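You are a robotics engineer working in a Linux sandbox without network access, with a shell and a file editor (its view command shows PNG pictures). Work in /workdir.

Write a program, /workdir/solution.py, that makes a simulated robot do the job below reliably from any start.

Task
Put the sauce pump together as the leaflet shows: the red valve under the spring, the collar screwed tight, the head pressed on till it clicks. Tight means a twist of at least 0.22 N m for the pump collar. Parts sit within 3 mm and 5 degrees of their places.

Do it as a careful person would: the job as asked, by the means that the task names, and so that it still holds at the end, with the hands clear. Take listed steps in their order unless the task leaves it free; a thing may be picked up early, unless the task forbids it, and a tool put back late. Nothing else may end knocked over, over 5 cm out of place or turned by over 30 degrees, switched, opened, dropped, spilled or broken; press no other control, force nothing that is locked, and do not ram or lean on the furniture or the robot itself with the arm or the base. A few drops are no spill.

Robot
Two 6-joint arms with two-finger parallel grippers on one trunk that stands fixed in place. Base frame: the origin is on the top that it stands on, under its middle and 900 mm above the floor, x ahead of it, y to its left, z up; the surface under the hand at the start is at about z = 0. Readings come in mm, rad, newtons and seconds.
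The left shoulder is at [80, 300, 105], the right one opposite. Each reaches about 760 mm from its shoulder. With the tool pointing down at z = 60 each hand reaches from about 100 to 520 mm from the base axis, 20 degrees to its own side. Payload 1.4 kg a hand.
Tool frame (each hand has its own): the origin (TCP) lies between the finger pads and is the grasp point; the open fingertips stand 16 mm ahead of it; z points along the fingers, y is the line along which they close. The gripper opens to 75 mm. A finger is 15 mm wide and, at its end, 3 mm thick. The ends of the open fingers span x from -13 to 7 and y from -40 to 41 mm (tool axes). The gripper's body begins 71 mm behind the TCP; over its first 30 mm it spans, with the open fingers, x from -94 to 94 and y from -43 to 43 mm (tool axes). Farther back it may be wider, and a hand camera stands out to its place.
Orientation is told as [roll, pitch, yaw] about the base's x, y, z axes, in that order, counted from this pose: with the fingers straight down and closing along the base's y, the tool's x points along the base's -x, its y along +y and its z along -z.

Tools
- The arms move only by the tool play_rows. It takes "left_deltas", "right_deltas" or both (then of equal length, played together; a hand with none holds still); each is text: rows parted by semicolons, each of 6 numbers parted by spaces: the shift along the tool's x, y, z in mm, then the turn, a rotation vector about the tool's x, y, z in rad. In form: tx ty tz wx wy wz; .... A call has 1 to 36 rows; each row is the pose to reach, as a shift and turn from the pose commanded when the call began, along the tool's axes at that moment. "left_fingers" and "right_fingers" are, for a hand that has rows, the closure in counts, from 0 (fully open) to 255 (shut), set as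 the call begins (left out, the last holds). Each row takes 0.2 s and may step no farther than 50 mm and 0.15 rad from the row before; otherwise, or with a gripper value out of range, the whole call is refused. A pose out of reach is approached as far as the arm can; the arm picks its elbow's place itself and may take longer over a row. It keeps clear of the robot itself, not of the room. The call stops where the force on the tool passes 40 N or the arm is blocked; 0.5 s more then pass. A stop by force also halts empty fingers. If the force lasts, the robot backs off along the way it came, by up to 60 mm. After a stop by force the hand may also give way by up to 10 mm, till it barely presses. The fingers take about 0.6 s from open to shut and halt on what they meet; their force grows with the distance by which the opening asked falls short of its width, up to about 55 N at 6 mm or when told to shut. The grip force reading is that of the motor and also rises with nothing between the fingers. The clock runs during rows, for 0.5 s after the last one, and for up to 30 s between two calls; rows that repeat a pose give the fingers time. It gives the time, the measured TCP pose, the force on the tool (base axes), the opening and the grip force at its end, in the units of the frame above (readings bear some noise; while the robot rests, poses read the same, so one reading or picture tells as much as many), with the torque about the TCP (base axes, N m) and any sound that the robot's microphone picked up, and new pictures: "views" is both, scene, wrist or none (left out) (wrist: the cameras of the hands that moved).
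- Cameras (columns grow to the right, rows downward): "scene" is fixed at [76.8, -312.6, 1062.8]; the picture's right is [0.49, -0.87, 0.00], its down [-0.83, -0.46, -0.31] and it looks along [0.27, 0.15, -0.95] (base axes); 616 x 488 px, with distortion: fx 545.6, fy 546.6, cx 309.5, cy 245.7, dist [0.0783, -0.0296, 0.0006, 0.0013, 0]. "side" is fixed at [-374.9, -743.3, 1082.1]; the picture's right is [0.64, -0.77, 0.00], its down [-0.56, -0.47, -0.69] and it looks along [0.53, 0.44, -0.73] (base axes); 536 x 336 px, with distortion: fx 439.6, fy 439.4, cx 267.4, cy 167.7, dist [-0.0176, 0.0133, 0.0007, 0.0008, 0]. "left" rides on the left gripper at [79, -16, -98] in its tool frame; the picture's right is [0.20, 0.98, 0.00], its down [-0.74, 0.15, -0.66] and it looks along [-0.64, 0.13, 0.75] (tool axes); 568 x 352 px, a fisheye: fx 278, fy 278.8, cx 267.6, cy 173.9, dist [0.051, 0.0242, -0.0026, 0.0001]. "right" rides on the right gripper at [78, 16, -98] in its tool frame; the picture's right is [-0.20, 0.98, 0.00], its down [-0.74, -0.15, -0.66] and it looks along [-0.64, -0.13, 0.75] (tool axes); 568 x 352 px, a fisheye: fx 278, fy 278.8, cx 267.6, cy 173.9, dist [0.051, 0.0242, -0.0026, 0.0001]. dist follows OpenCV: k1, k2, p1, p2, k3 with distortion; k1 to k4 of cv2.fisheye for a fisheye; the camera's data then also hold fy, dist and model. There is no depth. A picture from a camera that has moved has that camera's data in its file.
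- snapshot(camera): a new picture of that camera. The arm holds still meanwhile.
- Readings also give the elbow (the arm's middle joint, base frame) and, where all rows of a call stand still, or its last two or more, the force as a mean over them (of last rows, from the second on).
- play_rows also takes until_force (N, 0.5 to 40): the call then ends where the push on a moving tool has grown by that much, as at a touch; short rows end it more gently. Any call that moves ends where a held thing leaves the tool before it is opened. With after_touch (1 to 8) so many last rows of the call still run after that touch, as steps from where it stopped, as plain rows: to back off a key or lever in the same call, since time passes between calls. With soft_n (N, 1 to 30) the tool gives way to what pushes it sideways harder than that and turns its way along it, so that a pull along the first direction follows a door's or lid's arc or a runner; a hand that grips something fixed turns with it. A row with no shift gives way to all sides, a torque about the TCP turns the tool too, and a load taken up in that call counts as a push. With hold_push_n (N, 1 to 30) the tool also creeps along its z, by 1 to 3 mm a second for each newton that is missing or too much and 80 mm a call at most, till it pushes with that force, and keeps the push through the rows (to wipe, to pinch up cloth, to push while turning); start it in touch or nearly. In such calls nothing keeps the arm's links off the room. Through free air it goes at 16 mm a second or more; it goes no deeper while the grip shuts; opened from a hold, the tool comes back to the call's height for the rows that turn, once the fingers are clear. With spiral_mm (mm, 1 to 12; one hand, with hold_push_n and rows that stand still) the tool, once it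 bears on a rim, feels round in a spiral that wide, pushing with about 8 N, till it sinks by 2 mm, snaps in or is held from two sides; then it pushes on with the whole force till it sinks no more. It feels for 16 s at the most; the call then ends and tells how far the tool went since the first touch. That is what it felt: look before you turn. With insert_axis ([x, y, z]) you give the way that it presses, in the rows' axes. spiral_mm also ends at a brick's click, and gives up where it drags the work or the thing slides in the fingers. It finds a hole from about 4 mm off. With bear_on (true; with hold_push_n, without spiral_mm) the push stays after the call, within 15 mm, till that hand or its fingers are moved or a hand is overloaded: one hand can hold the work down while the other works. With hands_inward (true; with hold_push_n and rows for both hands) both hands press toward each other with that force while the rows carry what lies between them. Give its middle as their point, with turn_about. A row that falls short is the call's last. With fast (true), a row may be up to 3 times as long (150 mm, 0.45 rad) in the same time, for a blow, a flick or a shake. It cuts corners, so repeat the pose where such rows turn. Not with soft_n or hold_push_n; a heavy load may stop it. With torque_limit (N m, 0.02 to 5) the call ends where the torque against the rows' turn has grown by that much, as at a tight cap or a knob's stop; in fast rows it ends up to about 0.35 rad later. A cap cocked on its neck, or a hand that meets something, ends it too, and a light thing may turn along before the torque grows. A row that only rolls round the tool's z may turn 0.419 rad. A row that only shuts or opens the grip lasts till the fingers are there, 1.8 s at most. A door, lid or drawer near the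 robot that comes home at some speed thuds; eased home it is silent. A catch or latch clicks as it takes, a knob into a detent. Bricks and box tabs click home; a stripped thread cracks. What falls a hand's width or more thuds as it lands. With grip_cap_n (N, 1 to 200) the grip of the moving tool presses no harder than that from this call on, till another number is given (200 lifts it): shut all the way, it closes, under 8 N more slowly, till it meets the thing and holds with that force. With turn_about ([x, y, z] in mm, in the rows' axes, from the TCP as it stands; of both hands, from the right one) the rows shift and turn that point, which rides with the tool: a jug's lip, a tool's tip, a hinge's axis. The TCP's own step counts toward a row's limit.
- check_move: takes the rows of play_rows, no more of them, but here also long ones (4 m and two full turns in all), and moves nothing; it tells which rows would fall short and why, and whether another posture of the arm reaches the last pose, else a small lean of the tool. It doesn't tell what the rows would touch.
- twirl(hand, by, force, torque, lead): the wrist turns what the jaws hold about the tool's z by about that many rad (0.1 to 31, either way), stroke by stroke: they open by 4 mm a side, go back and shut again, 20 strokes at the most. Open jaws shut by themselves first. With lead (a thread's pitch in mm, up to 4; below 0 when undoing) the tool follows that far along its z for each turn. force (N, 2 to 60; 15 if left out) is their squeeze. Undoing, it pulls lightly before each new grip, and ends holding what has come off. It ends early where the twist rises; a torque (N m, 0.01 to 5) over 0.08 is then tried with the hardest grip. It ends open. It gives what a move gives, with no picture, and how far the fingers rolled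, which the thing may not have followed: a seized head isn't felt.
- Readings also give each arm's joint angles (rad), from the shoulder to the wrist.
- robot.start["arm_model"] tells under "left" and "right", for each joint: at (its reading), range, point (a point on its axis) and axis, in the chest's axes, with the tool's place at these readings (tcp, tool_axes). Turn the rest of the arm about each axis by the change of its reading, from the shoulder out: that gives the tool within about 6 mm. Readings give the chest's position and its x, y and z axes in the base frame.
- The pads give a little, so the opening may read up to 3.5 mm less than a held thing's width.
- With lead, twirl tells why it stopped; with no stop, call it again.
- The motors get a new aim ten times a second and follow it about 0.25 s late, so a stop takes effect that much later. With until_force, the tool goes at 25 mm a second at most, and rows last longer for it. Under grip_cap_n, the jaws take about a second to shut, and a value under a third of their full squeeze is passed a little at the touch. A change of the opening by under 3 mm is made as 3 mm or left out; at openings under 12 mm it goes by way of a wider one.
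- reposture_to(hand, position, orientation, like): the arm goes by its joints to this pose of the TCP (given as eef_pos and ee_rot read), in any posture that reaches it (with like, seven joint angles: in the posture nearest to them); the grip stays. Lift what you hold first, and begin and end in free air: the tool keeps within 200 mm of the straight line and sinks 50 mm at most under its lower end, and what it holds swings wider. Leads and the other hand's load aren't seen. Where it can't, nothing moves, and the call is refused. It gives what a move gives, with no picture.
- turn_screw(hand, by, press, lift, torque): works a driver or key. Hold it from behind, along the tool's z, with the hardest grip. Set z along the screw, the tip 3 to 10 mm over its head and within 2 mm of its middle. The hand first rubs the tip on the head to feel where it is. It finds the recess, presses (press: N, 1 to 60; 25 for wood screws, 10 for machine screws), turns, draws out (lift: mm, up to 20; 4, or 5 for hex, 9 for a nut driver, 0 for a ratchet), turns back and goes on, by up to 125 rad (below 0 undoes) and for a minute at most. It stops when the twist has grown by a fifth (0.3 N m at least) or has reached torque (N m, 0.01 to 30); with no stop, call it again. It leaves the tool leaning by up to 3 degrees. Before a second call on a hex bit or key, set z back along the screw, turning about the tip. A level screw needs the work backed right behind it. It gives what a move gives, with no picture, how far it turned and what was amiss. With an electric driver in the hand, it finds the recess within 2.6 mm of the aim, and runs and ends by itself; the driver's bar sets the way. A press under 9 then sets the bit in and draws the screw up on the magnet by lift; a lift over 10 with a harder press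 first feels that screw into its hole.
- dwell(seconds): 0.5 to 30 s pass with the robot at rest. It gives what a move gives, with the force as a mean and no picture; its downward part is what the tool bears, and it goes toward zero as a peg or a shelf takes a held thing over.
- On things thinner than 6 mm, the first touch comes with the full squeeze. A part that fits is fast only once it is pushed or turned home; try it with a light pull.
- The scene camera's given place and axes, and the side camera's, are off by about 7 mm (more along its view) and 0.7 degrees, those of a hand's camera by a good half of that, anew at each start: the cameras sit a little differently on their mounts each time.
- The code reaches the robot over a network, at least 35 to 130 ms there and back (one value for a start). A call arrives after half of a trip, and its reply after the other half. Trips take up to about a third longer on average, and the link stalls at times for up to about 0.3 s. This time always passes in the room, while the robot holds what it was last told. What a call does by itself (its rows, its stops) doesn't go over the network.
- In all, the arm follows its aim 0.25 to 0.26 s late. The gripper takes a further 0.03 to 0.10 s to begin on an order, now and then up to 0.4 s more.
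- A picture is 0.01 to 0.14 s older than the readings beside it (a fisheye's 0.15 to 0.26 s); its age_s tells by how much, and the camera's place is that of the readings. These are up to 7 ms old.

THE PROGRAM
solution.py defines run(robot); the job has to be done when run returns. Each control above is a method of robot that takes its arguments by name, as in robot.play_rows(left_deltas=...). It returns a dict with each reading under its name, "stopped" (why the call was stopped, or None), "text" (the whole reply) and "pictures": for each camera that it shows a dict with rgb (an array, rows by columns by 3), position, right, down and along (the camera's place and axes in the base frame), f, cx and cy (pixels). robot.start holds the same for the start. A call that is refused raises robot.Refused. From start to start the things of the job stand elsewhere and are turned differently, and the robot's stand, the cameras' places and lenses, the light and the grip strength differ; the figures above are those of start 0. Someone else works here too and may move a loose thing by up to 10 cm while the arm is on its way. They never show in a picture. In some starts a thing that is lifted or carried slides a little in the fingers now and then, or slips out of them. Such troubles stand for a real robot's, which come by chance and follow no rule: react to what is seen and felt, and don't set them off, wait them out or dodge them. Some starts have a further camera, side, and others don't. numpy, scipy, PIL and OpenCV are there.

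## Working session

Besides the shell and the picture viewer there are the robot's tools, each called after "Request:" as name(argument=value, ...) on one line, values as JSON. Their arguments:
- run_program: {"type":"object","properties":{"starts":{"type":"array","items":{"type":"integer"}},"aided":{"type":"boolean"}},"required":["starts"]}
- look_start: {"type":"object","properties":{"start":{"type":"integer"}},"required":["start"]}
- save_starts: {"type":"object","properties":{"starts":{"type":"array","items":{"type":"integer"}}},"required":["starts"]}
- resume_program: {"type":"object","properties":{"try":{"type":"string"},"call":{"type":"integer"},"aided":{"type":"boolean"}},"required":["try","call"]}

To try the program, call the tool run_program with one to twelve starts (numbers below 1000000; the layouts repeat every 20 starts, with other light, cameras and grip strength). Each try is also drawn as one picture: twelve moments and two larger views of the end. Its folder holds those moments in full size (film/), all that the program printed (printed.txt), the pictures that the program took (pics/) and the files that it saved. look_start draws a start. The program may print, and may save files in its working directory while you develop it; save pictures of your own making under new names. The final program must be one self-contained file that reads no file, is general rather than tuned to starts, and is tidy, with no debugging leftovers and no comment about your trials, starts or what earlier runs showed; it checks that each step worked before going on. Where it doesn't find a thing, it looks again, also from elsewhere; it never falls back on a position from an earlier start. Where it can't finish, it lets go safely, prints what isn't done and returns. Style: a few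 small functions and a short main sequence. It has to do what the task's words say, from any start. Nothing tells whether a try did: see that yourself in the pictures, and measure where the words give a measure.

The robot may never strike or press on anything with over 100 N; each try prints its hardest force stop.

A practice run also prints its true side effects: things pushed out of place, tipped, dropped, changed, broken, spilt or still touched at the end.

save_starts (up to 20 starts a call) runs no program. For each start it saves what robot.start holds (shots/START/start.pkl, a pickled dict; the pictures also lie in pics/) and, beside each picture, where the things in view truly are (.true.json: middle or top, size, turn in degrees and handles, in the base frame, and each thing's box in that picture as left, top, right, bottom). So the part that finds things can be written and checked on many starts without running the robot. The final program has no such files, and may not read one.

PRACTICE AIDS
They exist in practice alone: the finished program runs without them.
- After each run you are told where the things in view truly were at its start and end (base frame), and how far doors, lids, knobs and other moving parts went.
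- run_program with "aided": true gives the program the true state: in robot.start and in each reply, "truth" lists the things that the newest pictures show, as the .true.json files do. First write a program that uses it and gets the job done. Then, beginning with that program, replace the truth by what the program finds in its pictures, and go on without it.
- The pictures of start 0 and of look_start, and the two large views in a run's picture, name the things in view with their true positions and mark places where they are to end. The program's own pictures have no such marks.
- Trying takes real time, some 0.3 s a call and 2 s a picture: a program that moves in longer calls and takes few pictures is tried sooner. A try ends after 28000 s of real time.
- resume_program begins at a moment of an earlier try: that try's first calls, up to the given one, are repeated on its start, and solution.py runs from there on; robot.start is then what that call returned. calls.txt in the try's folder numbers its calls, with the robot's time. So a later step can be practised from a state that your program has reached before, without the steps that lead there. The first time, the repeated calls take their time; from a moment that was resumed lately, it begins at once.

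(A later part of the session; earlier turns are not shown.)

View /workdir/v/a.jpg

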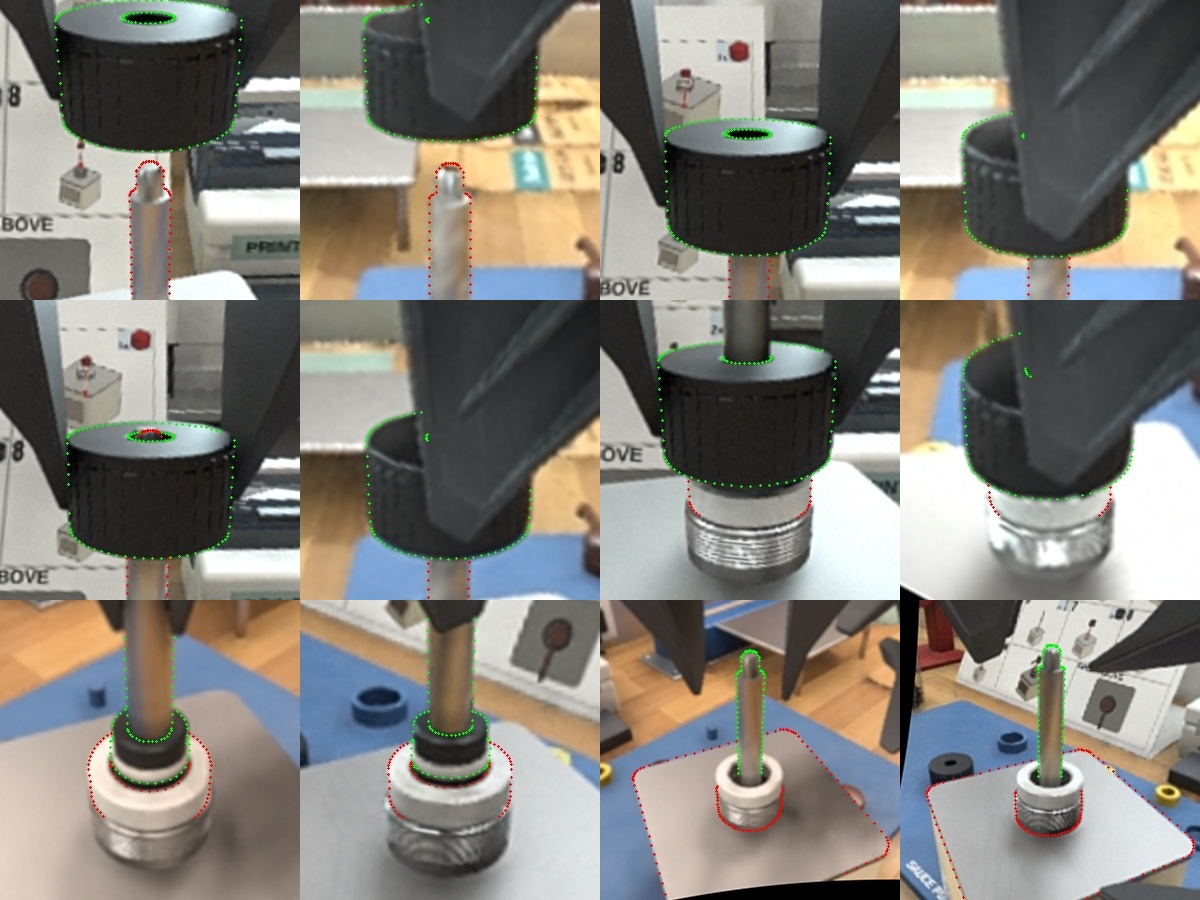

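```bash
cd /workdir; wc -l src/*.py; cat src/a_core.py
```

```text
  424 src/a_core.py
  241 src/b_shapes.py
  250 src/c_see.py
  117 src/d_calib.py
  153 src/e_plan.py
  176 src/f_job.py
  337 src/g_work.py
 1698 total
"""Puts the sauce pump together: lid, barrel, valve, spring, plunger, collar, two rings and the head.

Lengths are in mm and angles in rad. A pose is a 4x4 matrix in the base frame; most helpers also take stacks of them.
"""
import itertools
from dataclasses import dataclass, field, replace
from functools import cached_property

import cv2
import numpy as np
from numpy.linalg import inv, norm
from scipy.spatial import ConvexHull
from scipy.spatial.transform import Rotation

X, Y, Z = np.eye(3)
DEG = np.pi / 180


class Trouble(Exception):
    """A step did not work out."""


# ---------------------------------------------------------------- geometry

def shift(vector):
    vector = np.asarray(vector, float)
    pose = np.tile(np.eye(4), vector.shape[:-1] + (1, 1))
    pose[..., :3, 3] = vector
    return pose


def turn(axis, angle):
    vector = np.asarray(angle, float)[..., None] * axis
    pose = shift(0 * vector)
    pose[..., :3, :3] = Rotation.from_rotvec(vector.reshape(-1, 3)).as_matrix().reshape(vector.shape + (3,))
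    return pose


def from_row(row):
    """The pose for a shift and a rotation vector."""
    return shift(row[..., :3]) @ turn(row[..., 3:], 1.0)


def to_row(pose):
    return np.concatenate([pose[..., :3, 3], Rotation.from_matrix(pose[..., :3, :3]).as_rotvec()], -1)


def place(pose):
    return pose[..., :3, 3]


def yaw(pose):
    return np.arctan2(pose[..., 1, 0], pose[..., 0, 0])


def tilt(pose):
    return np.arccos(np.clip(pose[..., 2, 2], -1, 1))


def apply(pose, points):
    return points @ np.swapaxes(pose[..., :3, :3], -1, -2) + pose[..., None, :3, 3]


def unit(vector):
    return vector / np.maximum(norm(vector, axis=-1, keepdims=True), 1e-9)


def wrap(angle, period=2 * np.pi):
    return (angle + period / 2) % period - period / 2


def grid(*values):
    return [mesh.ravel() for mesh in np.meshgrid(*values, indexing="ij")]


def robust_step(residuals, x, rounds=8):
    """Improves x, whose prior is the unit normal, by one linearisation; residuals well over 0.5 count as outliers."""
    here = residuals(x)
    slopes = np.transpose([(residuals(x + 1e-3 * axis) - here) / 1e-3 for axis in np.eye(len(x))])
    step = 0 * x
    for _ in range(rounds):
        weighted = slopes.T * (1 / (1 + ((here + slopes @ step) / 0.5) ** 2))
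        step = -np.linalg.solve(weighted @ slopes + np.eye(len(x)), weighted @ here + x)
    return x + step


def tool_pose(position, heading, lean, roll=0.0):
    """The fingers point down, swung by lean towards the compass direction heading."""
    return shift(position) @ turn(Z, heading) @ turn(Y, np.pi - lean) @ turn(Z, roll)


# ---------------------------------------------------------------- kinematics

SIDES = {"left": 1, "right": -1}
LOWEST = np.array([-2.58, -1.535, 0.035, -1.535, 0.035, -2.059])
HIGHEST = np.array([2.58, 2.059, 3.054, 1.535, 3.106, 2.059])
BACKLASH = np.array([0.04, 0.03, 0, 0.1, 0.18, 0.18]) * DEG  # how far a joint trails its reading
STICTION = np.array([0.08, 0.2, 0.12, 0.56, 0.53, 0.55]) * DEG  # how far the reading trails the command
COMPLIANCE = np.array([0.2, 0.18, 0.14, 2.1, 2.1, 2.1]) * DEG / 1000  # how far a joint yields to each N mm
UPPER_ARM, FOREARM, WRIST, HAND = np.array([[0, 0, 264], [-60, 0, 245], [0, 0, 73.7], [44, 0, 166.5]])


def links(side, joints):
    """Frames of shoulder, elbow, forearm's end, wrist and tool; side is 1 for the left arm and -1 for the right."""
    q = np.moveaxis(joints, -1, 0)
    shoulder = shift([60, 300 * side, 105]) @ turn(Z, -side * q[0]) @ shift(20 * X) @ turn(Y, q[1])
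    elbow = shoulder @ shift(UPPER_ARM) @ turn(Y, q[2])
    forearm = elbow @ shift(FOREARM) @ turn(Y, q[3])
    wrist = forearm @ shift(WRIST) @ turn(X, side * (np.pi / 2 - q[4]))
    return shoulder, elbow, forearm, wrist, wrist @ turn(Z, -side * q[5]) @ shift(HAND)


def solve_joints(side, tool):
    """Inverse kinematics; NaN where the arm is too short."""
    wrist = place(tool @ shift(-HAND)) - [60, 300 * side, 105]
    heading = np.arctan2(wrist[..., 1], wrist[..., 0])
    axes = turn(Z, -heading) @ tool
    pitch = np.arctan2(axes[..., 0, 2], axes[..., 2, 2]) % (2 * np.pi)
    out = norm(wrist[..., :2], axis=-1) - 20 - WRIST[2] * np.sin(pitch)
    up = wrist[..., 2] - WRIST[2] * np.cos(pitch)
    a, b, crank = norm(UPPER_ARM), norm(FOREARM), np.arctan2(FOREARM[0], FOREARM[2])
    cosine = (out ** 2 + up ** 2 - a * a - b * b) / (2 * a * b)
    bend = np.arccos(np.where(abs(cosine) <= 1, cosine, np.nan))
    shoulder = np.arctan2(out, up) - np.arctan2(b * np.sin(bend), a + b * cosine)
    return np.stack([-side * heading, shoulder, bend - crank, pitch - shoulder - bend + crank,
                     np.pi / 2 + side * np.arcsin(np.clip(axes[..., 1, 2], -1, 1)),
                     -side * np.arctan2(axes[..., 1, 0], axes[..., 1, 1])], -1)


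# ---------------------------------------------------------------- cameras

def camera_pose(picture):
    pose = shift(picture["position"])
    pose[:3, :3] = Rotation.from_matrix(np.transpose([picture[key] for key in ("right", "down", "along")])).as_matrix()
    return pose


@dataclass(eq=False)
class View:
    """A picture with its camera's pose and with the joints, tool poses and openings of both arms at that moment."""
    camera: str
    picture: dict
    pose: np.ndarray
    joints: dict
    hands: dict
    balance: np.ndarray  # the gains that take the camera's colour cast away
    maps: dict = field(default_factory=dict)

    @cached_property
    def linear(self):
        return (self.picture["rgb"].astype(np.float32) / 255) ** 1.5

    def project(self, points, pose=None):
        pose = self.pose if pose is None else pose
        x, y, z = np.moveaxis((points - place(pose)) @ pose[:3, :3], -1, 0)
        lens = self.picture
        if lens["model"] == "fisheye":
            radius = np.hypot(x, y) + 1e-9
            angle = np.minimum(np.arctan2(radius, z), 1.6)
            scale = angle * np.polyval([*lens["dist"][3::-1], 1], angle ** 2) / radius
            u, v = x * scale, y * scale
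        else:
            k1, k2, p1, p2, k3 = lens["dist"]
            x, y = x / np.maximum(z, 1), y / np.maximum(z, 1)
            square = np.minimum(x * x + y * y, 1.5)
            scale = np.polyval([k3, k2, k1, 1], square)
            u = x * scale + 2 * p1 * x * y + p2 * (square + 2 * x * x)
            v = y * scale + 2 * p2 * x * y + p1 * (square + 2 * y * y)
        return np.stack([lens["f"] * u + lens["cx"], lens["fy"] * v + lens["cy"]], -1)

    def moved(self, move):
        """The same picture, with its camera and that camera's hand taken to lie elsewhere."""
        hands = {name: (move @ tool if name == self.camera else tool, opening) for name, (tool, opening) in self.hands.items()}
        return replace(self, pose=move @ self.pose, hands=hands)

    def rays(self, pixels):
        """Unit directions in the camera's frame."""
        lens = self.picture
        matrix = np.array([[lens["f"], 0, lens["cx"]], [0, lens["fy"], lens["cy"]], [0, 0, 1]])
        undistort = cv2.fisheye.undistortPoints if lens["model"] == "fisheye" else cv2.undistortPoints
        flat = undistort(np.array(pixels, float).reshape(-1, 1, 2), matrix, np.array(lens["dist"], float))[:, 0]
        return unit(np.c_[flat, np.ones(len(flat))])


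def sample(image, pixels):
    """Interpolated values; NaN outside the picture."""
    flat = np.ascontiguousarray(pixels, np.float32).reshape(-1, 2)
    rows = np.resize(flat, (len(flat) // 512 + 1, 512, 2))
    values = cv2.remap(image, rows, None, cv2.INTER_LINEAR, borderValue=[np.nan] * 4)
    return values.reshape(-1, *image.shape[2:])[:len(flat)].reshape(pixels.shape[:-1] + image.shape[2:])


def pixels_across(view, points, outwards, along, pose=None):
    """Pixels of edge points, and the edge's unit normals in the picture on the side that outwards points to."""
    pixels, out, ahead = (view.project(points + 0.2 * step, pose) for step in (0, outwards, along))
    normals = unit(ahead - pixels)[..., ::-1] * [1, -1]
    return pixels, normals * np.where(((out - pixels) * normals).sum(-1, keepdims=True) < 0, -1, 1)


def strongest_step(strength, offsets, spread):
    """For each row of edge strengths: the offset of the best peak near zero, and that peak's height."""
    strength = np.nan_to_num(strength)
    before, here, after = strength[:, :-2], strength[:, 1:-1], strength[:, 2:]
    peaks = np.where((here >= before) & (here > after) & (before != 0) & (after != 0), np.maximum(here, 0), 0)
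    best = np.arange(len(peaks)), (np.sqrt(peaks) * np.exp(-0.5 * (offsets[1:-1] / spread) ** 2)).argmax(1)
    bulge = np.minimum(before[best] - 2 * here[best] + after[best], -1e-9)
    fraction = np.clip(0.5 * (before[best] - after[best]) / bulge, -0.5, 0.5)
    return offsets[1:-1][best[1]] + fraction * (offsets[1] - offsets[0]), peaks[best]


# ---------------------------------------------------------------- arms

class ArmModel:
    """How an arm and its camera truly lie at given readings.

    The error holds 6 joint offsets, 6 numbers for the camera's mount, the shoulder's sag and a shift of the base."""

    def __init__(self, side, mount, error):
        self.side, self.mount, self.error = side, mount @ from_row(error[6:12]), error
        home = solve_joints(side, tool_pose([400, 297 * side, 130], 0, 0))
        wrong, right = place(links(side, np.array([home + self.offsets(home), home]))[-1])
        self.base = shift(error[13:] + right - wrong)

    def offsets(self, joints):
        return self.error[:6] + (self.error[12] + 0.002) * (np.sin(joints[..., 1:2]) - 0.3) * np.eye(6)[1]

    def links(self, joints):
        return [self.base @ link for link in links(self.side, joints + self.offsets(joints))]

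    def tool(self, joints):
        return self.links(joints)[-1]

    def solve(self, tool):
        joints = solve_joints(self.side, inv(self.base) @ tool)
        return joints - self.offsets(joints - self.error[:6])


def room(joints):
    """How far these joints are from the nearest limit."""
    return np.nan_to_num(np.minimum(joints - LOWEST, HIGHEST - joints).min(-1), nan=-9)


class Arm:
    """One arm: its readings, and moves to true poses."""

    def __init__(self, rig, name, side):
        self.rig, self.name, self.side = rig, name, side
        self.read_joints = solve_joints(side, self.read_pose())
        self.slack, self.lead, self.asked = np.zeros((3, 6))
        self.drawn_mount = inv(self.read_pose()) @ camera_pose(rig.robot.start["pictures"][name])
        self.model = ArmModel(side, self.drawn_mount, np.zeros(16))
        self.load = self.hold = self.source = None  # the part in the fingers, its pose in the tool's frame, where it was

    def reading(self, key):
        return np.array(self.rig.reply[f"{self.name}_{key}"])

    def read_pose(self):
        roll, pitch, heading = self.reading("ee_rot")
        return shift(self.reading("eef_pos")) @ turn(Z, heading) @ turn(Y, pitch) @ turn(X, roll) @ turn(Y, np.pi)

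    def update(self):
        moved = solve_joints(self.side, self.read_pose()) - self.read_joints
        self.slack = np.clip(self.slack + moved, -BACKLASH, BACKLASH)
        self.lead = np.clip(self.lead + self.asked, -STICTION, STICTION) * (not self.rig.reply["stopped"])
        self.read_joints, self.asked = self.read_joints + moved, np.zeros(6)
        if self.load:
            self.load.pose = self.pose() @ self.hold

    def joints(self):
        return self.read_joints - self.slack

    def pose(self):
        return self.model.tool(self.joints())

    def opening(self):
        return float(self.reading("opening"))

    def rows(self, path, gain):
        """Text rows that lead through these joints, allowing for backlash and stiction."""
        most, extra = BACKLASH + STICTION, self.slack + self.lead
        commands = [self.joints() + extra]
        for step, joints in zip(np.diff([self.joints(), *path], axis=0), path):
            extra = np.clip(extra + gain * step, -most, most)
            commands.append(joints + extra)
        self.asked, tools = commands[-1] - commands[0], links(self.side, np.array(commands))[-1]
        return ";".join(" ".join(f"{value:.4f}" for value in row) for row in to_row(inv(tools[0]) @ tools[1:]))

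    def play(self, path, opening=None, gain=6, **options):
        options[self.name + "_deltas"] = self.rows(np.asarray(path), gain)
        if opening is not None:
            options[self.name + "_fingers"] = int(round(255 * (1 - opening / 75)))
        reply = self.rig.call("play_rows", **options)
        if self.load and self.opening() < 4:
            lost, self.load = self.load, None
            raise Trouble(f"the {lost.name} slipped out of the fingers")
        return reply

    def between(self, start, end, step=35.0):
        """Evenly spaced joints after start, up to end, close enough to be rows."""
        tools = links(self.side, np.linspace(start, end, 9))[-1]
        moves = to_row(inv(tools[:-1]) @ tools[1:])
        count = 8 * max(norm(moves[:, :3], axis=1).max() / step, norm(moves[:, 3:], axis=1).max() / 0.1)
        return np.linspace(start, end, int(count) + 2)[1:]

    def swing(self, *waypoints, **options):
        """Goes through these joints."""
        corners = [self.joints(), *waypoints]
        path = np.vstack([self.between(a, b) for a, b in zip(corners, corners[1:])] + 2 * [corners[-1]])
        for begin in range(0, len(path), 36):
            reply = self.play(path[begin:begin + 36], **options)
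            if reply["stopped"]:
                raise Trouble(f"the {self.name} arm was stopped on its way: {reply['stopped']}")

    def line(self, goal, step=15.0):
        """Joints along the straight way to a tool pose."""
        start = self.pose()
        move = to_row(inv(start) @ goal)
        count = min(34, int(max(norm(move[:3]) / step, norm(move[3:]) / 0.08)) + 1)
        path = self.model.solve(start @ from_row(np.linspace(0, 1, count + 1)[1:, None] * move))
        if np.isnan(path).any():
            raise Trouble(f"a place is out of the {self.name} arm's reach")
        return path

    def slide(self, goal, step=15.0, **options):
        path = self.line(goal, step)
        return self.play([*path, path[-1], path[-1]], **options)

    def at(self, point):
        return place(self.pose() @ shift(point))

    def slopes(self, point):
        """How a point of the tool's frame moves with each joint."""
        points = place(self.model.tool(self.joints() + 1e-4 * np.eye(7, 6, -1)) @ shift(point))
        return (points[1:] - points[0]) / 1e-4

    def nudge(self, point, moves, gain=6):
        """Takes a point of the tool's frame through these small shifts by shoulder and elbow; the wrist would stick."""
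        steps = np.asarray(moves) @ inv(self.slopes(point)[:3])
        self.play(self.joints() + np.pad(steps, ((0, 0), (0, 3))), gain=gain, soft_n=30)

    def settle(self, goal, point, within=0.6, step=15.0):
        """Goes straight to a tool pose, and corrects until this point of the tool's frame is in its place."""
        target, move = place(goal @ shift(point)), to_row(inv(self.pose()) @ goal)
        if norm(target - self.at(point)) > 6 or norm(move[3:]) > 1.5 * DEG:
            self.slide(goal, step)
        for call in range(8):
            miss = target - self.at(point)
            if norm(miss * [1, 1, 0.5]) < within * (1 + call / 12):
                break
            self.nudge(point, [miss] * 2, 2 * (norm(miss) > 3))

    def wiggle(self, point, radius, sink=1.5):
        """Feels about for an opening, in a widening spiral and back to its middle."""
        share = np.linspace(0, 1, 31)[1:]
        radii, angles = radius * np.minimum(1.2 * share, 6 - 6 * share), 10 * np.pi * share
        self.nudge(point, np.c_[radii * np.cos(angles), radii * np.sin(angles), -sink * share])

    def push(self):
        return self.reading("ft_force")[2]

    def lower(self, goal, point, force):
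        """Goes straight down to a tool pose, pushing with about that force at the most, and then eases off.

        The soft joints are wound up just as an upright force bends them. Returns how far the point stays above its goal."""
        def line(height):
            return self.model.solve(shift(height * Z) @ goal)

        def send(height, lag, **options):
            aim = line(height - min(lag, 2)) + max(lag - 2, 0) * bend / give
            self.play([self.joints() + aim - sent] * 2, **options)
            return aim, self.at(point)[2] - floor

        floor, sent, lag = place(goal @ shift(point))[2], self.joints(), 0.0
        height = self.at(point)[2] - floor
        for call in range(90):
            rises = self.slopes(point)[:, 2]
            bend, give = -COMPLIANCE * rises, COMPLIANCE @ rises ** 2
            load = min(max(self.push() - 3, 0), max(lag - 1.5, 0) / give * 2)
            if height + 0.3 * load < 0.5 or lag > 2.5 and (self.push() > force or lag > 3 + 1.3 * force * give):
                break
            stride = np.clip(height / 3 - 4, 1.5 if force < 10 else 3, 8)
            lag += stride if lag > 2.5 else min(stride, max(height, 1.2))
            sent, now = send(height, lag, gain=0 if call else 6, **({"soft_n": 30} if force <= 15 else {}))
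            lag, height = max(lag + now - height, 0), now
        for _ in range(5):
            if lag < 3 and self.push() < 12:
                break
            lag = min(lag - 1.5, 1.5)
            sent, now = send(height, lag, gain=0)
            lag, height = lag + now - height, now
        return height

    def grip(self, opening, **options):
        return self.play([self.joints()] * 4, opening, **options)


class Rig:
    """The robot with its newest readings."""

    def __init__(self, robot):
        self.robot, self.reply = robot, robot.start
        self.arms = {name: Arm(self, name, side) for name, side in SIDES.items()}
        self.scene_error, self.balance = np.zeros(6), {camera: np.ones(3) for camera in ("scene", *SIDES)}

    def call(self, control, **options):
        try:
            self.reply = getattr(self.robot, control)(**options)
        except self.robot.Refused as refusal:
            raise Trouble(f"{control} was refused: {refusal}") from refusal
        for arm in self.arms.values():
            arm.update()
        return self.reply

    def look(self, camera):
        picture = self.robot.snapshot(camera=camera)["pictures"][camera]
        if camera in self.arms:
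            pose = self.arms[camera].pose() @ self.arms[camera].model.mount
        else:
            pose = camera_pose(picture) @ from_row(self.scene_error)
        return View(camera, picture, pose, {name: arm.joints() for name, arm in self.arms.items()},
                    {name: (arm.pose(), arm.opening()) for name, arm in self.arms.items()}, self.balance[camera])

    def other(self, arm):
        return self.arms["right" if arm.name == "left" else "left"]
```

```bash
cd /workdir; cat src/b_shapes.py
```

```text
# ---------------------------------------------------------------- shapes

class Solid:
    """The convex hull of some corners, with points spread along its edges."""

    def __init__(self, corners, colour=None):
        self.corners, self.colour = np.array(corners, float), colour
        self.centre = self.corners.mean(0)
        self.radius = norm(self.corners - self.centre, axis=1).max()
        hull = ConvexHull(self.corners)
        self.planes, normals, samples = np.unique(hull.equations.round(5), axis=0), hull.equations[:, :3], []
        for face, k in zip(*np.nonzero(hull.neighbors > np.arange(len(normals))[:, None])):
            other = hull.neighbors[face, k]
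            if normals[face] @ normals[other] < 0.9999:
                a, b = self.corners[np.delete(hull.simplices[face], k)]
                count = int(norm(b - a) / max(3, self.radius / 12)) + 1
                samples += [(a + (i + 0.5) / count * (b - a), (b - a) / count, normals[face], normals[other])
                            for i in range(count)]
        self.points, self.along, *self.faces = np.moveaxis(np.array(samples), 1, 0)

    @cached_property
    def skin(self):
        """Points spread over the surface."""
        spacing, triangles = np.clip(self.radius / 9, 4, 14), self.corners[ConvexHull(self.corners).simplices]
        shares = np.array([(a, b, 24 - a - b) for a in range(25) for b in range(25 - a)]) / 24
        points = np.vstack([self.corners, *(shares @ triangles)])
        return points[np.unique(np.round(points / spacing), axis=0, return_index=True)[1]]

    def moved(self, pose):
        return Solid(apply(pose, self.corners), self.colour)

    def distance(self, points):
        """From outside a lower bound; negative inside."""
        distance = norm(points - self.centre, axis=-1) - self.radius
        near = distance < 30
        distance[near] = (points[near] @ self.planes[:, :3].T + self.planes[:, 3]).max(-1)
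        return distance

    def hides(self, eye, points, depth=1.0):
        """Whether the line from the eye to each point, drawn out by depth, passes through the solid."""
        lines, middle = points - eye, self.centre - eye
        hidden = (lines @ middle) ** 2 > (lines ** 2).sum(-1) * (middle @ middle - self.radius ** 2)
        if hidden.any():
            slope = lines[hidden] @ self.planes[:, :3].T + 1e-12
            meet = -(eye @ self.planes[:, :3].T + self.planes[:, 3] + 0.05) / slope
            enter, leave = np.where(slope < 0, meet, 0).max(-1), np.where(slope > 0, meet, depth).min(-1)
            hidden[hidden] = np.maximum(enter, 0) < np.minimum(leave, depth)
        return hidden


def slab(width, depth, corner, low, high, colour=None):
    """An upright block with rounded corners."""
    angles = (np.arange(32) + 0.5) * np.pi / 16
    round_ = np.c_[np.cos(angles), np.sin(angles)]
    rim = np.sign(round_) * [width / 2 - corner, depth / 2 - corner] + 1.002 * corner * round_
    return Solid([(*point, z) for point in rim for z in (low, high)], colour)


def disc(width, low, high, colour=None):
    return slab(width, width, width / 2, low, high, colour)


def lathe(colour, *profile):
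    """A round solid from pairs of width and height."""
    return Solid(np.vstack([disc(width, z, z + 1).corners[::2] for width, z in profile]), colour)


def hole(width, height):
    return disc(width, height - 0.05, height + 0.05, "hole")


def box(x, y, z, colour=None):
    return Solid(list(itertools.product(x, y, z)), colour)


@dataclass(eq=False)
class Thing:
    name: str
    solids: list
    pose: np.ndarray = None
    berth: float = 1.0  # how wide a berth it is given, compared with other things

    def outline(self, eye):
        """Where each coloured solid ends as seen from the eye: its colour and, in the thing's frame, the points,
        the outward directions and the steps along the edge."""
        eye = place(inv(self.pose) @ shift(eye))
        for solid in (solid for solid in self.solids if solid.colour):
            facing = [((eye - solid.points) * normals).sum(1) > 0 for normals in solid.faces]
            rim = np.nonzero(facing[0] != facing[1])[0]
            for other in (other for other in self.solids if other is not solid):
                rim = rim[~other.hides(eye, solid.points[rim], 9 if other.colour == solid.colour else 1)]
            yield solid.colour, solid.points[rim], sum(solid.faces)[rim], solid.along[rim]

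    def hides(self, eye, points):
        eye, points = place(inv(self.pose) @ shift(eye)), apply(inv(self.pose), points)
        return np.any([solid.hides(eye, points) for solid in self.solids], axis=0)

    def distance(self, points):
        local = apply(inv(self.pose), points)
        return np.min([solid.distance(local) for solid in self.solids], axis=0)

    def at(self, pose):
        return replace(self, pose=pose)


def clearance(movers, obstacles, enough=12.0):
    """The narrowest gap, counted in berths, for each pose in the movers' stacks of poses."""
    gaps = np.full(len(movers[0].pose), enough)
    pieces = [(mover.pose, solid) for mover in movers for solid in mover.solids]
    centres = np.array([place(poses @ shift(solid.centre)) for poses, solid in pieces])
    for obstacle in obstacles:
        for (poses, solid), distance in zip(pieces, obstacle.distance(centres)):
            near = (distance - solid.radius < gaps * obstacle.berth) & (gaps > 0)
            if near.any():
                gap = obstacle.distance(apply(poses[near], solid.skin)).min(-1) / obstacle.berth
                gaps[near] = np.minimum(gaps[near], gap)
    return gaps


FINGER = np.array([(5.94, 0, 14.53), (5.94, 2.6, 14.53), (-6.11, 0, 14.53), (-6.11, 2.6, 14.53), (-18.63, 0, 0.53),
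                   (-18.63, 4, 0.53), (6.57, 6.93, -12.85), (7.23, 16.75, -38), (7.3, 0, -57), (7.3, 16.75, -57),
                   (-66, 0, -57), (-66, 9, -57)])
FINGERS = [Solid(FINGER), Solid(FINGER * [1, -1, 1])]
PALM = box((-76, 26), (-46, 46), (-82, -57))
BODY = [disc(62, -135, -80).moved(shift(-44 * X)),
        box((-20, 70), (-22, 22), (-112, -88)), box((58, 98), (-36, 36), (-122, -80)),
        box((-80, -8), (-42, 42), (-200, -130))]


def hand(tool, opening):
    fingers = [Thing("finger", [finger], tool @ shift(sign * opening / 2 * Y)) for finger, sign in zip(FINGERS, (1, -1))]
    return fingers + [Thing("palm", [PALM], tool), Thing("body", BODY, tool)]


def hands(view):
    """What of the grippers can get in a picture's way."""
    pieces = [(name, piece) for name in SIDES for piece in hand(*view.hands[name])]
    return [piece for name, piece in pieces if (name, piece.name) != (view.camera, "body")]


def limbs(arm, joints, opening):
    """The arm from the elbow on, as things."""
    _, elbow, forearm, _, tool = arm.model.links(joints)
    return hand(tool, opening) + [Thing("forearm", FOREARM_SOLIDS, elbow), Thing("wrist", WRIST_SOLIDS, forearm)]


FOREARM_SOLIDS = [box((-95, -25), (-35, 35), (-30, 245))]
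WRIST_SOLIDS = [box((-38, 38), (-42, 42), (-35, 100))]
UPPER_ARM_SOLIDS = [box((-42, 42), (-48, 48), (-40, 305))]

BOARD_TOP, BOARD_COLOUR = 12.0, np.array([100, 130, 161])
SOCKETS = [disc(width, 0, height).moved(shift([x, y, BOARD_TOP]))
           for x, y, width, height in ((75, -125, 30, 8), (75, 125, 38, 16), (75, -200, 10, 14))]
BOARD = [slab(260, 620, 14, 0, BOARD_TOP, "blue"), *SOCKETS]
PLUNGER_SOCKET = np.array([75, -125, BOARD_TOP])


def fixtures(board):
    """What stands fast: the top, the board with its sockets, the robot's feet, and room for what is behind the board."""
    leaflet = Solid([(x, y, z) for x, z in ((168, 0), (320, 270), (420, 270), (420, 0)) for y in (-15, 470)])
    printer = Solid([(x, y, z) for x, z in ((165, 0), (165, 35), (205, 110), (400, 110), (400, 0)) for y in (-175, -15)])
    behind = [leaflet, printer, box((150, 400), (-620, -250), (0, 190)), box((-60, 160), (-560, -330), (0, 75)),
              box((10, 135), (322, 550), (0, 105)), box((110, 400), (440, 800), (0, 330))]
    feet = [disc(width, 0, height).moved(shift([x, y, 0]))
            for x, y, width, height in ((0, 0, 110, 600), (60, 300, 110, 150), (60, -300, 110, 150))]
    return [Thing("top", [box((-300, 900), (-900, 900), (-50, 0))], np.eye(4), 0.3), replace(board, berth=0.3),
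            Thing("behind", behind, board.pose), Thing("sockets", SOCKETS, board.pose), Thing("feet", feet, np.eye(4))]


@dataclass
class Gate:
    """Where a rim of a part has to pass a rim of one that is in place: both heights in the parts' own frames, how
    far the part has to go to be surely past it, the push that this may take, and how exactly they have to be in line."""
    target: str
    own: float
    other: float
    depth: float
    force: float
    within: float


@dataclass(eq=False)
class Part(Thing):
    """A part of the pump; its frame lies in the middle of its underside. Heights on the pump count from the
    crock's underside, and the crock's label and the head's spout point along x."""
    grips: tuple = ()  # where it can be held: height and width, best first
    turns: int = 24  # in how many positions about its axis it is the same
    gates: tuple = ()  # the narrow places that it has to pass
    mouth: float = 0.0  # its height when just clear of the pump
    free: float = 0.0  # the height from which it can be let go
    seat: float = 0.0  # its height when home
    spare: float = 2.0  # how much higher it may be left
    lean: float = 4.0  # by how many degrees it may be left leaning
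    force: float = 8.0  # the hardest push that it is given
    reversible: bool = False
    peg: bool = False  # it goes into a hole that the fingers cannot follow it into

    @property
    def middle(self):
        return self.solids[0].centre * Z

    @property
    def length(self):
        return max(solid.corners[:, 2].max() for solid in self.solids)


BARREL_TOP = 130.0
SUNK = ("valve", "spring")  # these are pressed out of sight, and the plunger takes them home


def pump_parts():
    """The parts in the leaflet's order."""
    spout = disc(7.3, 15, 60, "brown").moved(shift(16 * Z) @ turn(Y, 90 * DEG))
    nozzle = disc(7, 0, 10, "brown").moved(shift([59, 0, 16]) @ turn(Y, 150 * DEG))
    ring = dict(solids=[disc(24, 0, 12, "yellow"), hole(13, 0), hole(13, 12)], grips=((11, 24), (13, 24), (6, 24)),
                gates=(Gate("plunger", 0, 95, 6, 7, 1), Gate("plunger", 0, 85, 10, 7, 0.5)),
                mouth=197, free=178, spare=3, lean=6, reversible=True)
    parts = [
        Part("crock", [slab(110, 110, 8, 1, 99, "cream"), slab(111.5, 111.5, 8, 0, 100, "pale"),
                       slab(100, 100, 6, 100, 100.1, "hole")], turns=1),
        Part("lid", [slab(114, 114, 10, 9, 11, "white"), slab(113, 113, 10, 6, 9), slab(98, 98, 8, 0, 6),
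                     disc(35.5, 11, 26, "steel"), hole(28, 26.5)],
             grips=((23, 36), (25, 36)), turns=4, gates=(Gate("crock", 0, 100, 6, 7, 0.7),), mouth=100, free=94, seat=94, lean=2),
        Part("barrel", [lathe("white", (24, 0), (28, 2), (28, 86)), disc(35, 86, 96, "white"), hole(22.4, 96)],
             grips=((95, 35), (68, 28), (50, 28), (32, 28)), gates=(Gate("lid", 0, 26, 14, 13, 0.7),),
             mouth=120, free=103, seat=34, force=24, peg=True),
        Part("valve", [lathe("red", (17, 0), (20.5, 1.7), (20.5, 14.3), (17, 16))], grips=((17, 21), (15, 21), (8, 21)),
             gates=(Gate("barrel", 0, 96, 7, 16, 0.7),), mouth=130, free=126, seat=40, spare=70, force=24, reversible=True, peg=True),
        Part("spring", [disc(20, 0, 46, "coil")], grips=((36, 20), (25, 20)),
             gates=(Gate("barrel", 0, 96, 10, 18, 0.7),), mouth=130, free=120, seat=56, spare=24, force=26, reversible=True, peg=True),
        Part("plunger", [disc(20.5, 0, 17.5, "black"), disc(22, 7, 11.7, "white"),
                         disc(12, 17.5, 85, "steel"), lathe("steel", (7.7, 85), (7.7, 93), (5, 95))],
             grips=((58, 12), (72, 12)), gates=(Gate("barrel", 0, 96, 6, 12, 0.7),), mouth=130, free=104, seat=102, lean=12, force=33, peg=True),
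        Part("collar", [disc(46, 0, 26, "black"), hole(12.8, 26), hole(36, 0)], grips=((17, 46), (21, 46), (13, 46)),
             gates=(Gate("plunger", 22, 95, 6, 7, 1), Gate("plunger", 22, 85, 10, 7, 0.5), Gate("barrel", 0, 96, 8, 7, 0.7)),
             mouth=197, free=121, seat=108),
        Part("first ring", **ring, seat=134),
        Part("second ring", **ring, seat=146),
        Part("head", [lathe("brown", (33.5, 0), (33.5, 22), (29, 25)), spout, nozzle], grips=((14, 34), (18, 34)),
             turns=1, gates=(Gate("plunger", 0, 95, 6, 8, 0.5),), mouth=197, free=187, seat=187, force=28)]
    return {part.name: part for part in parts}
```

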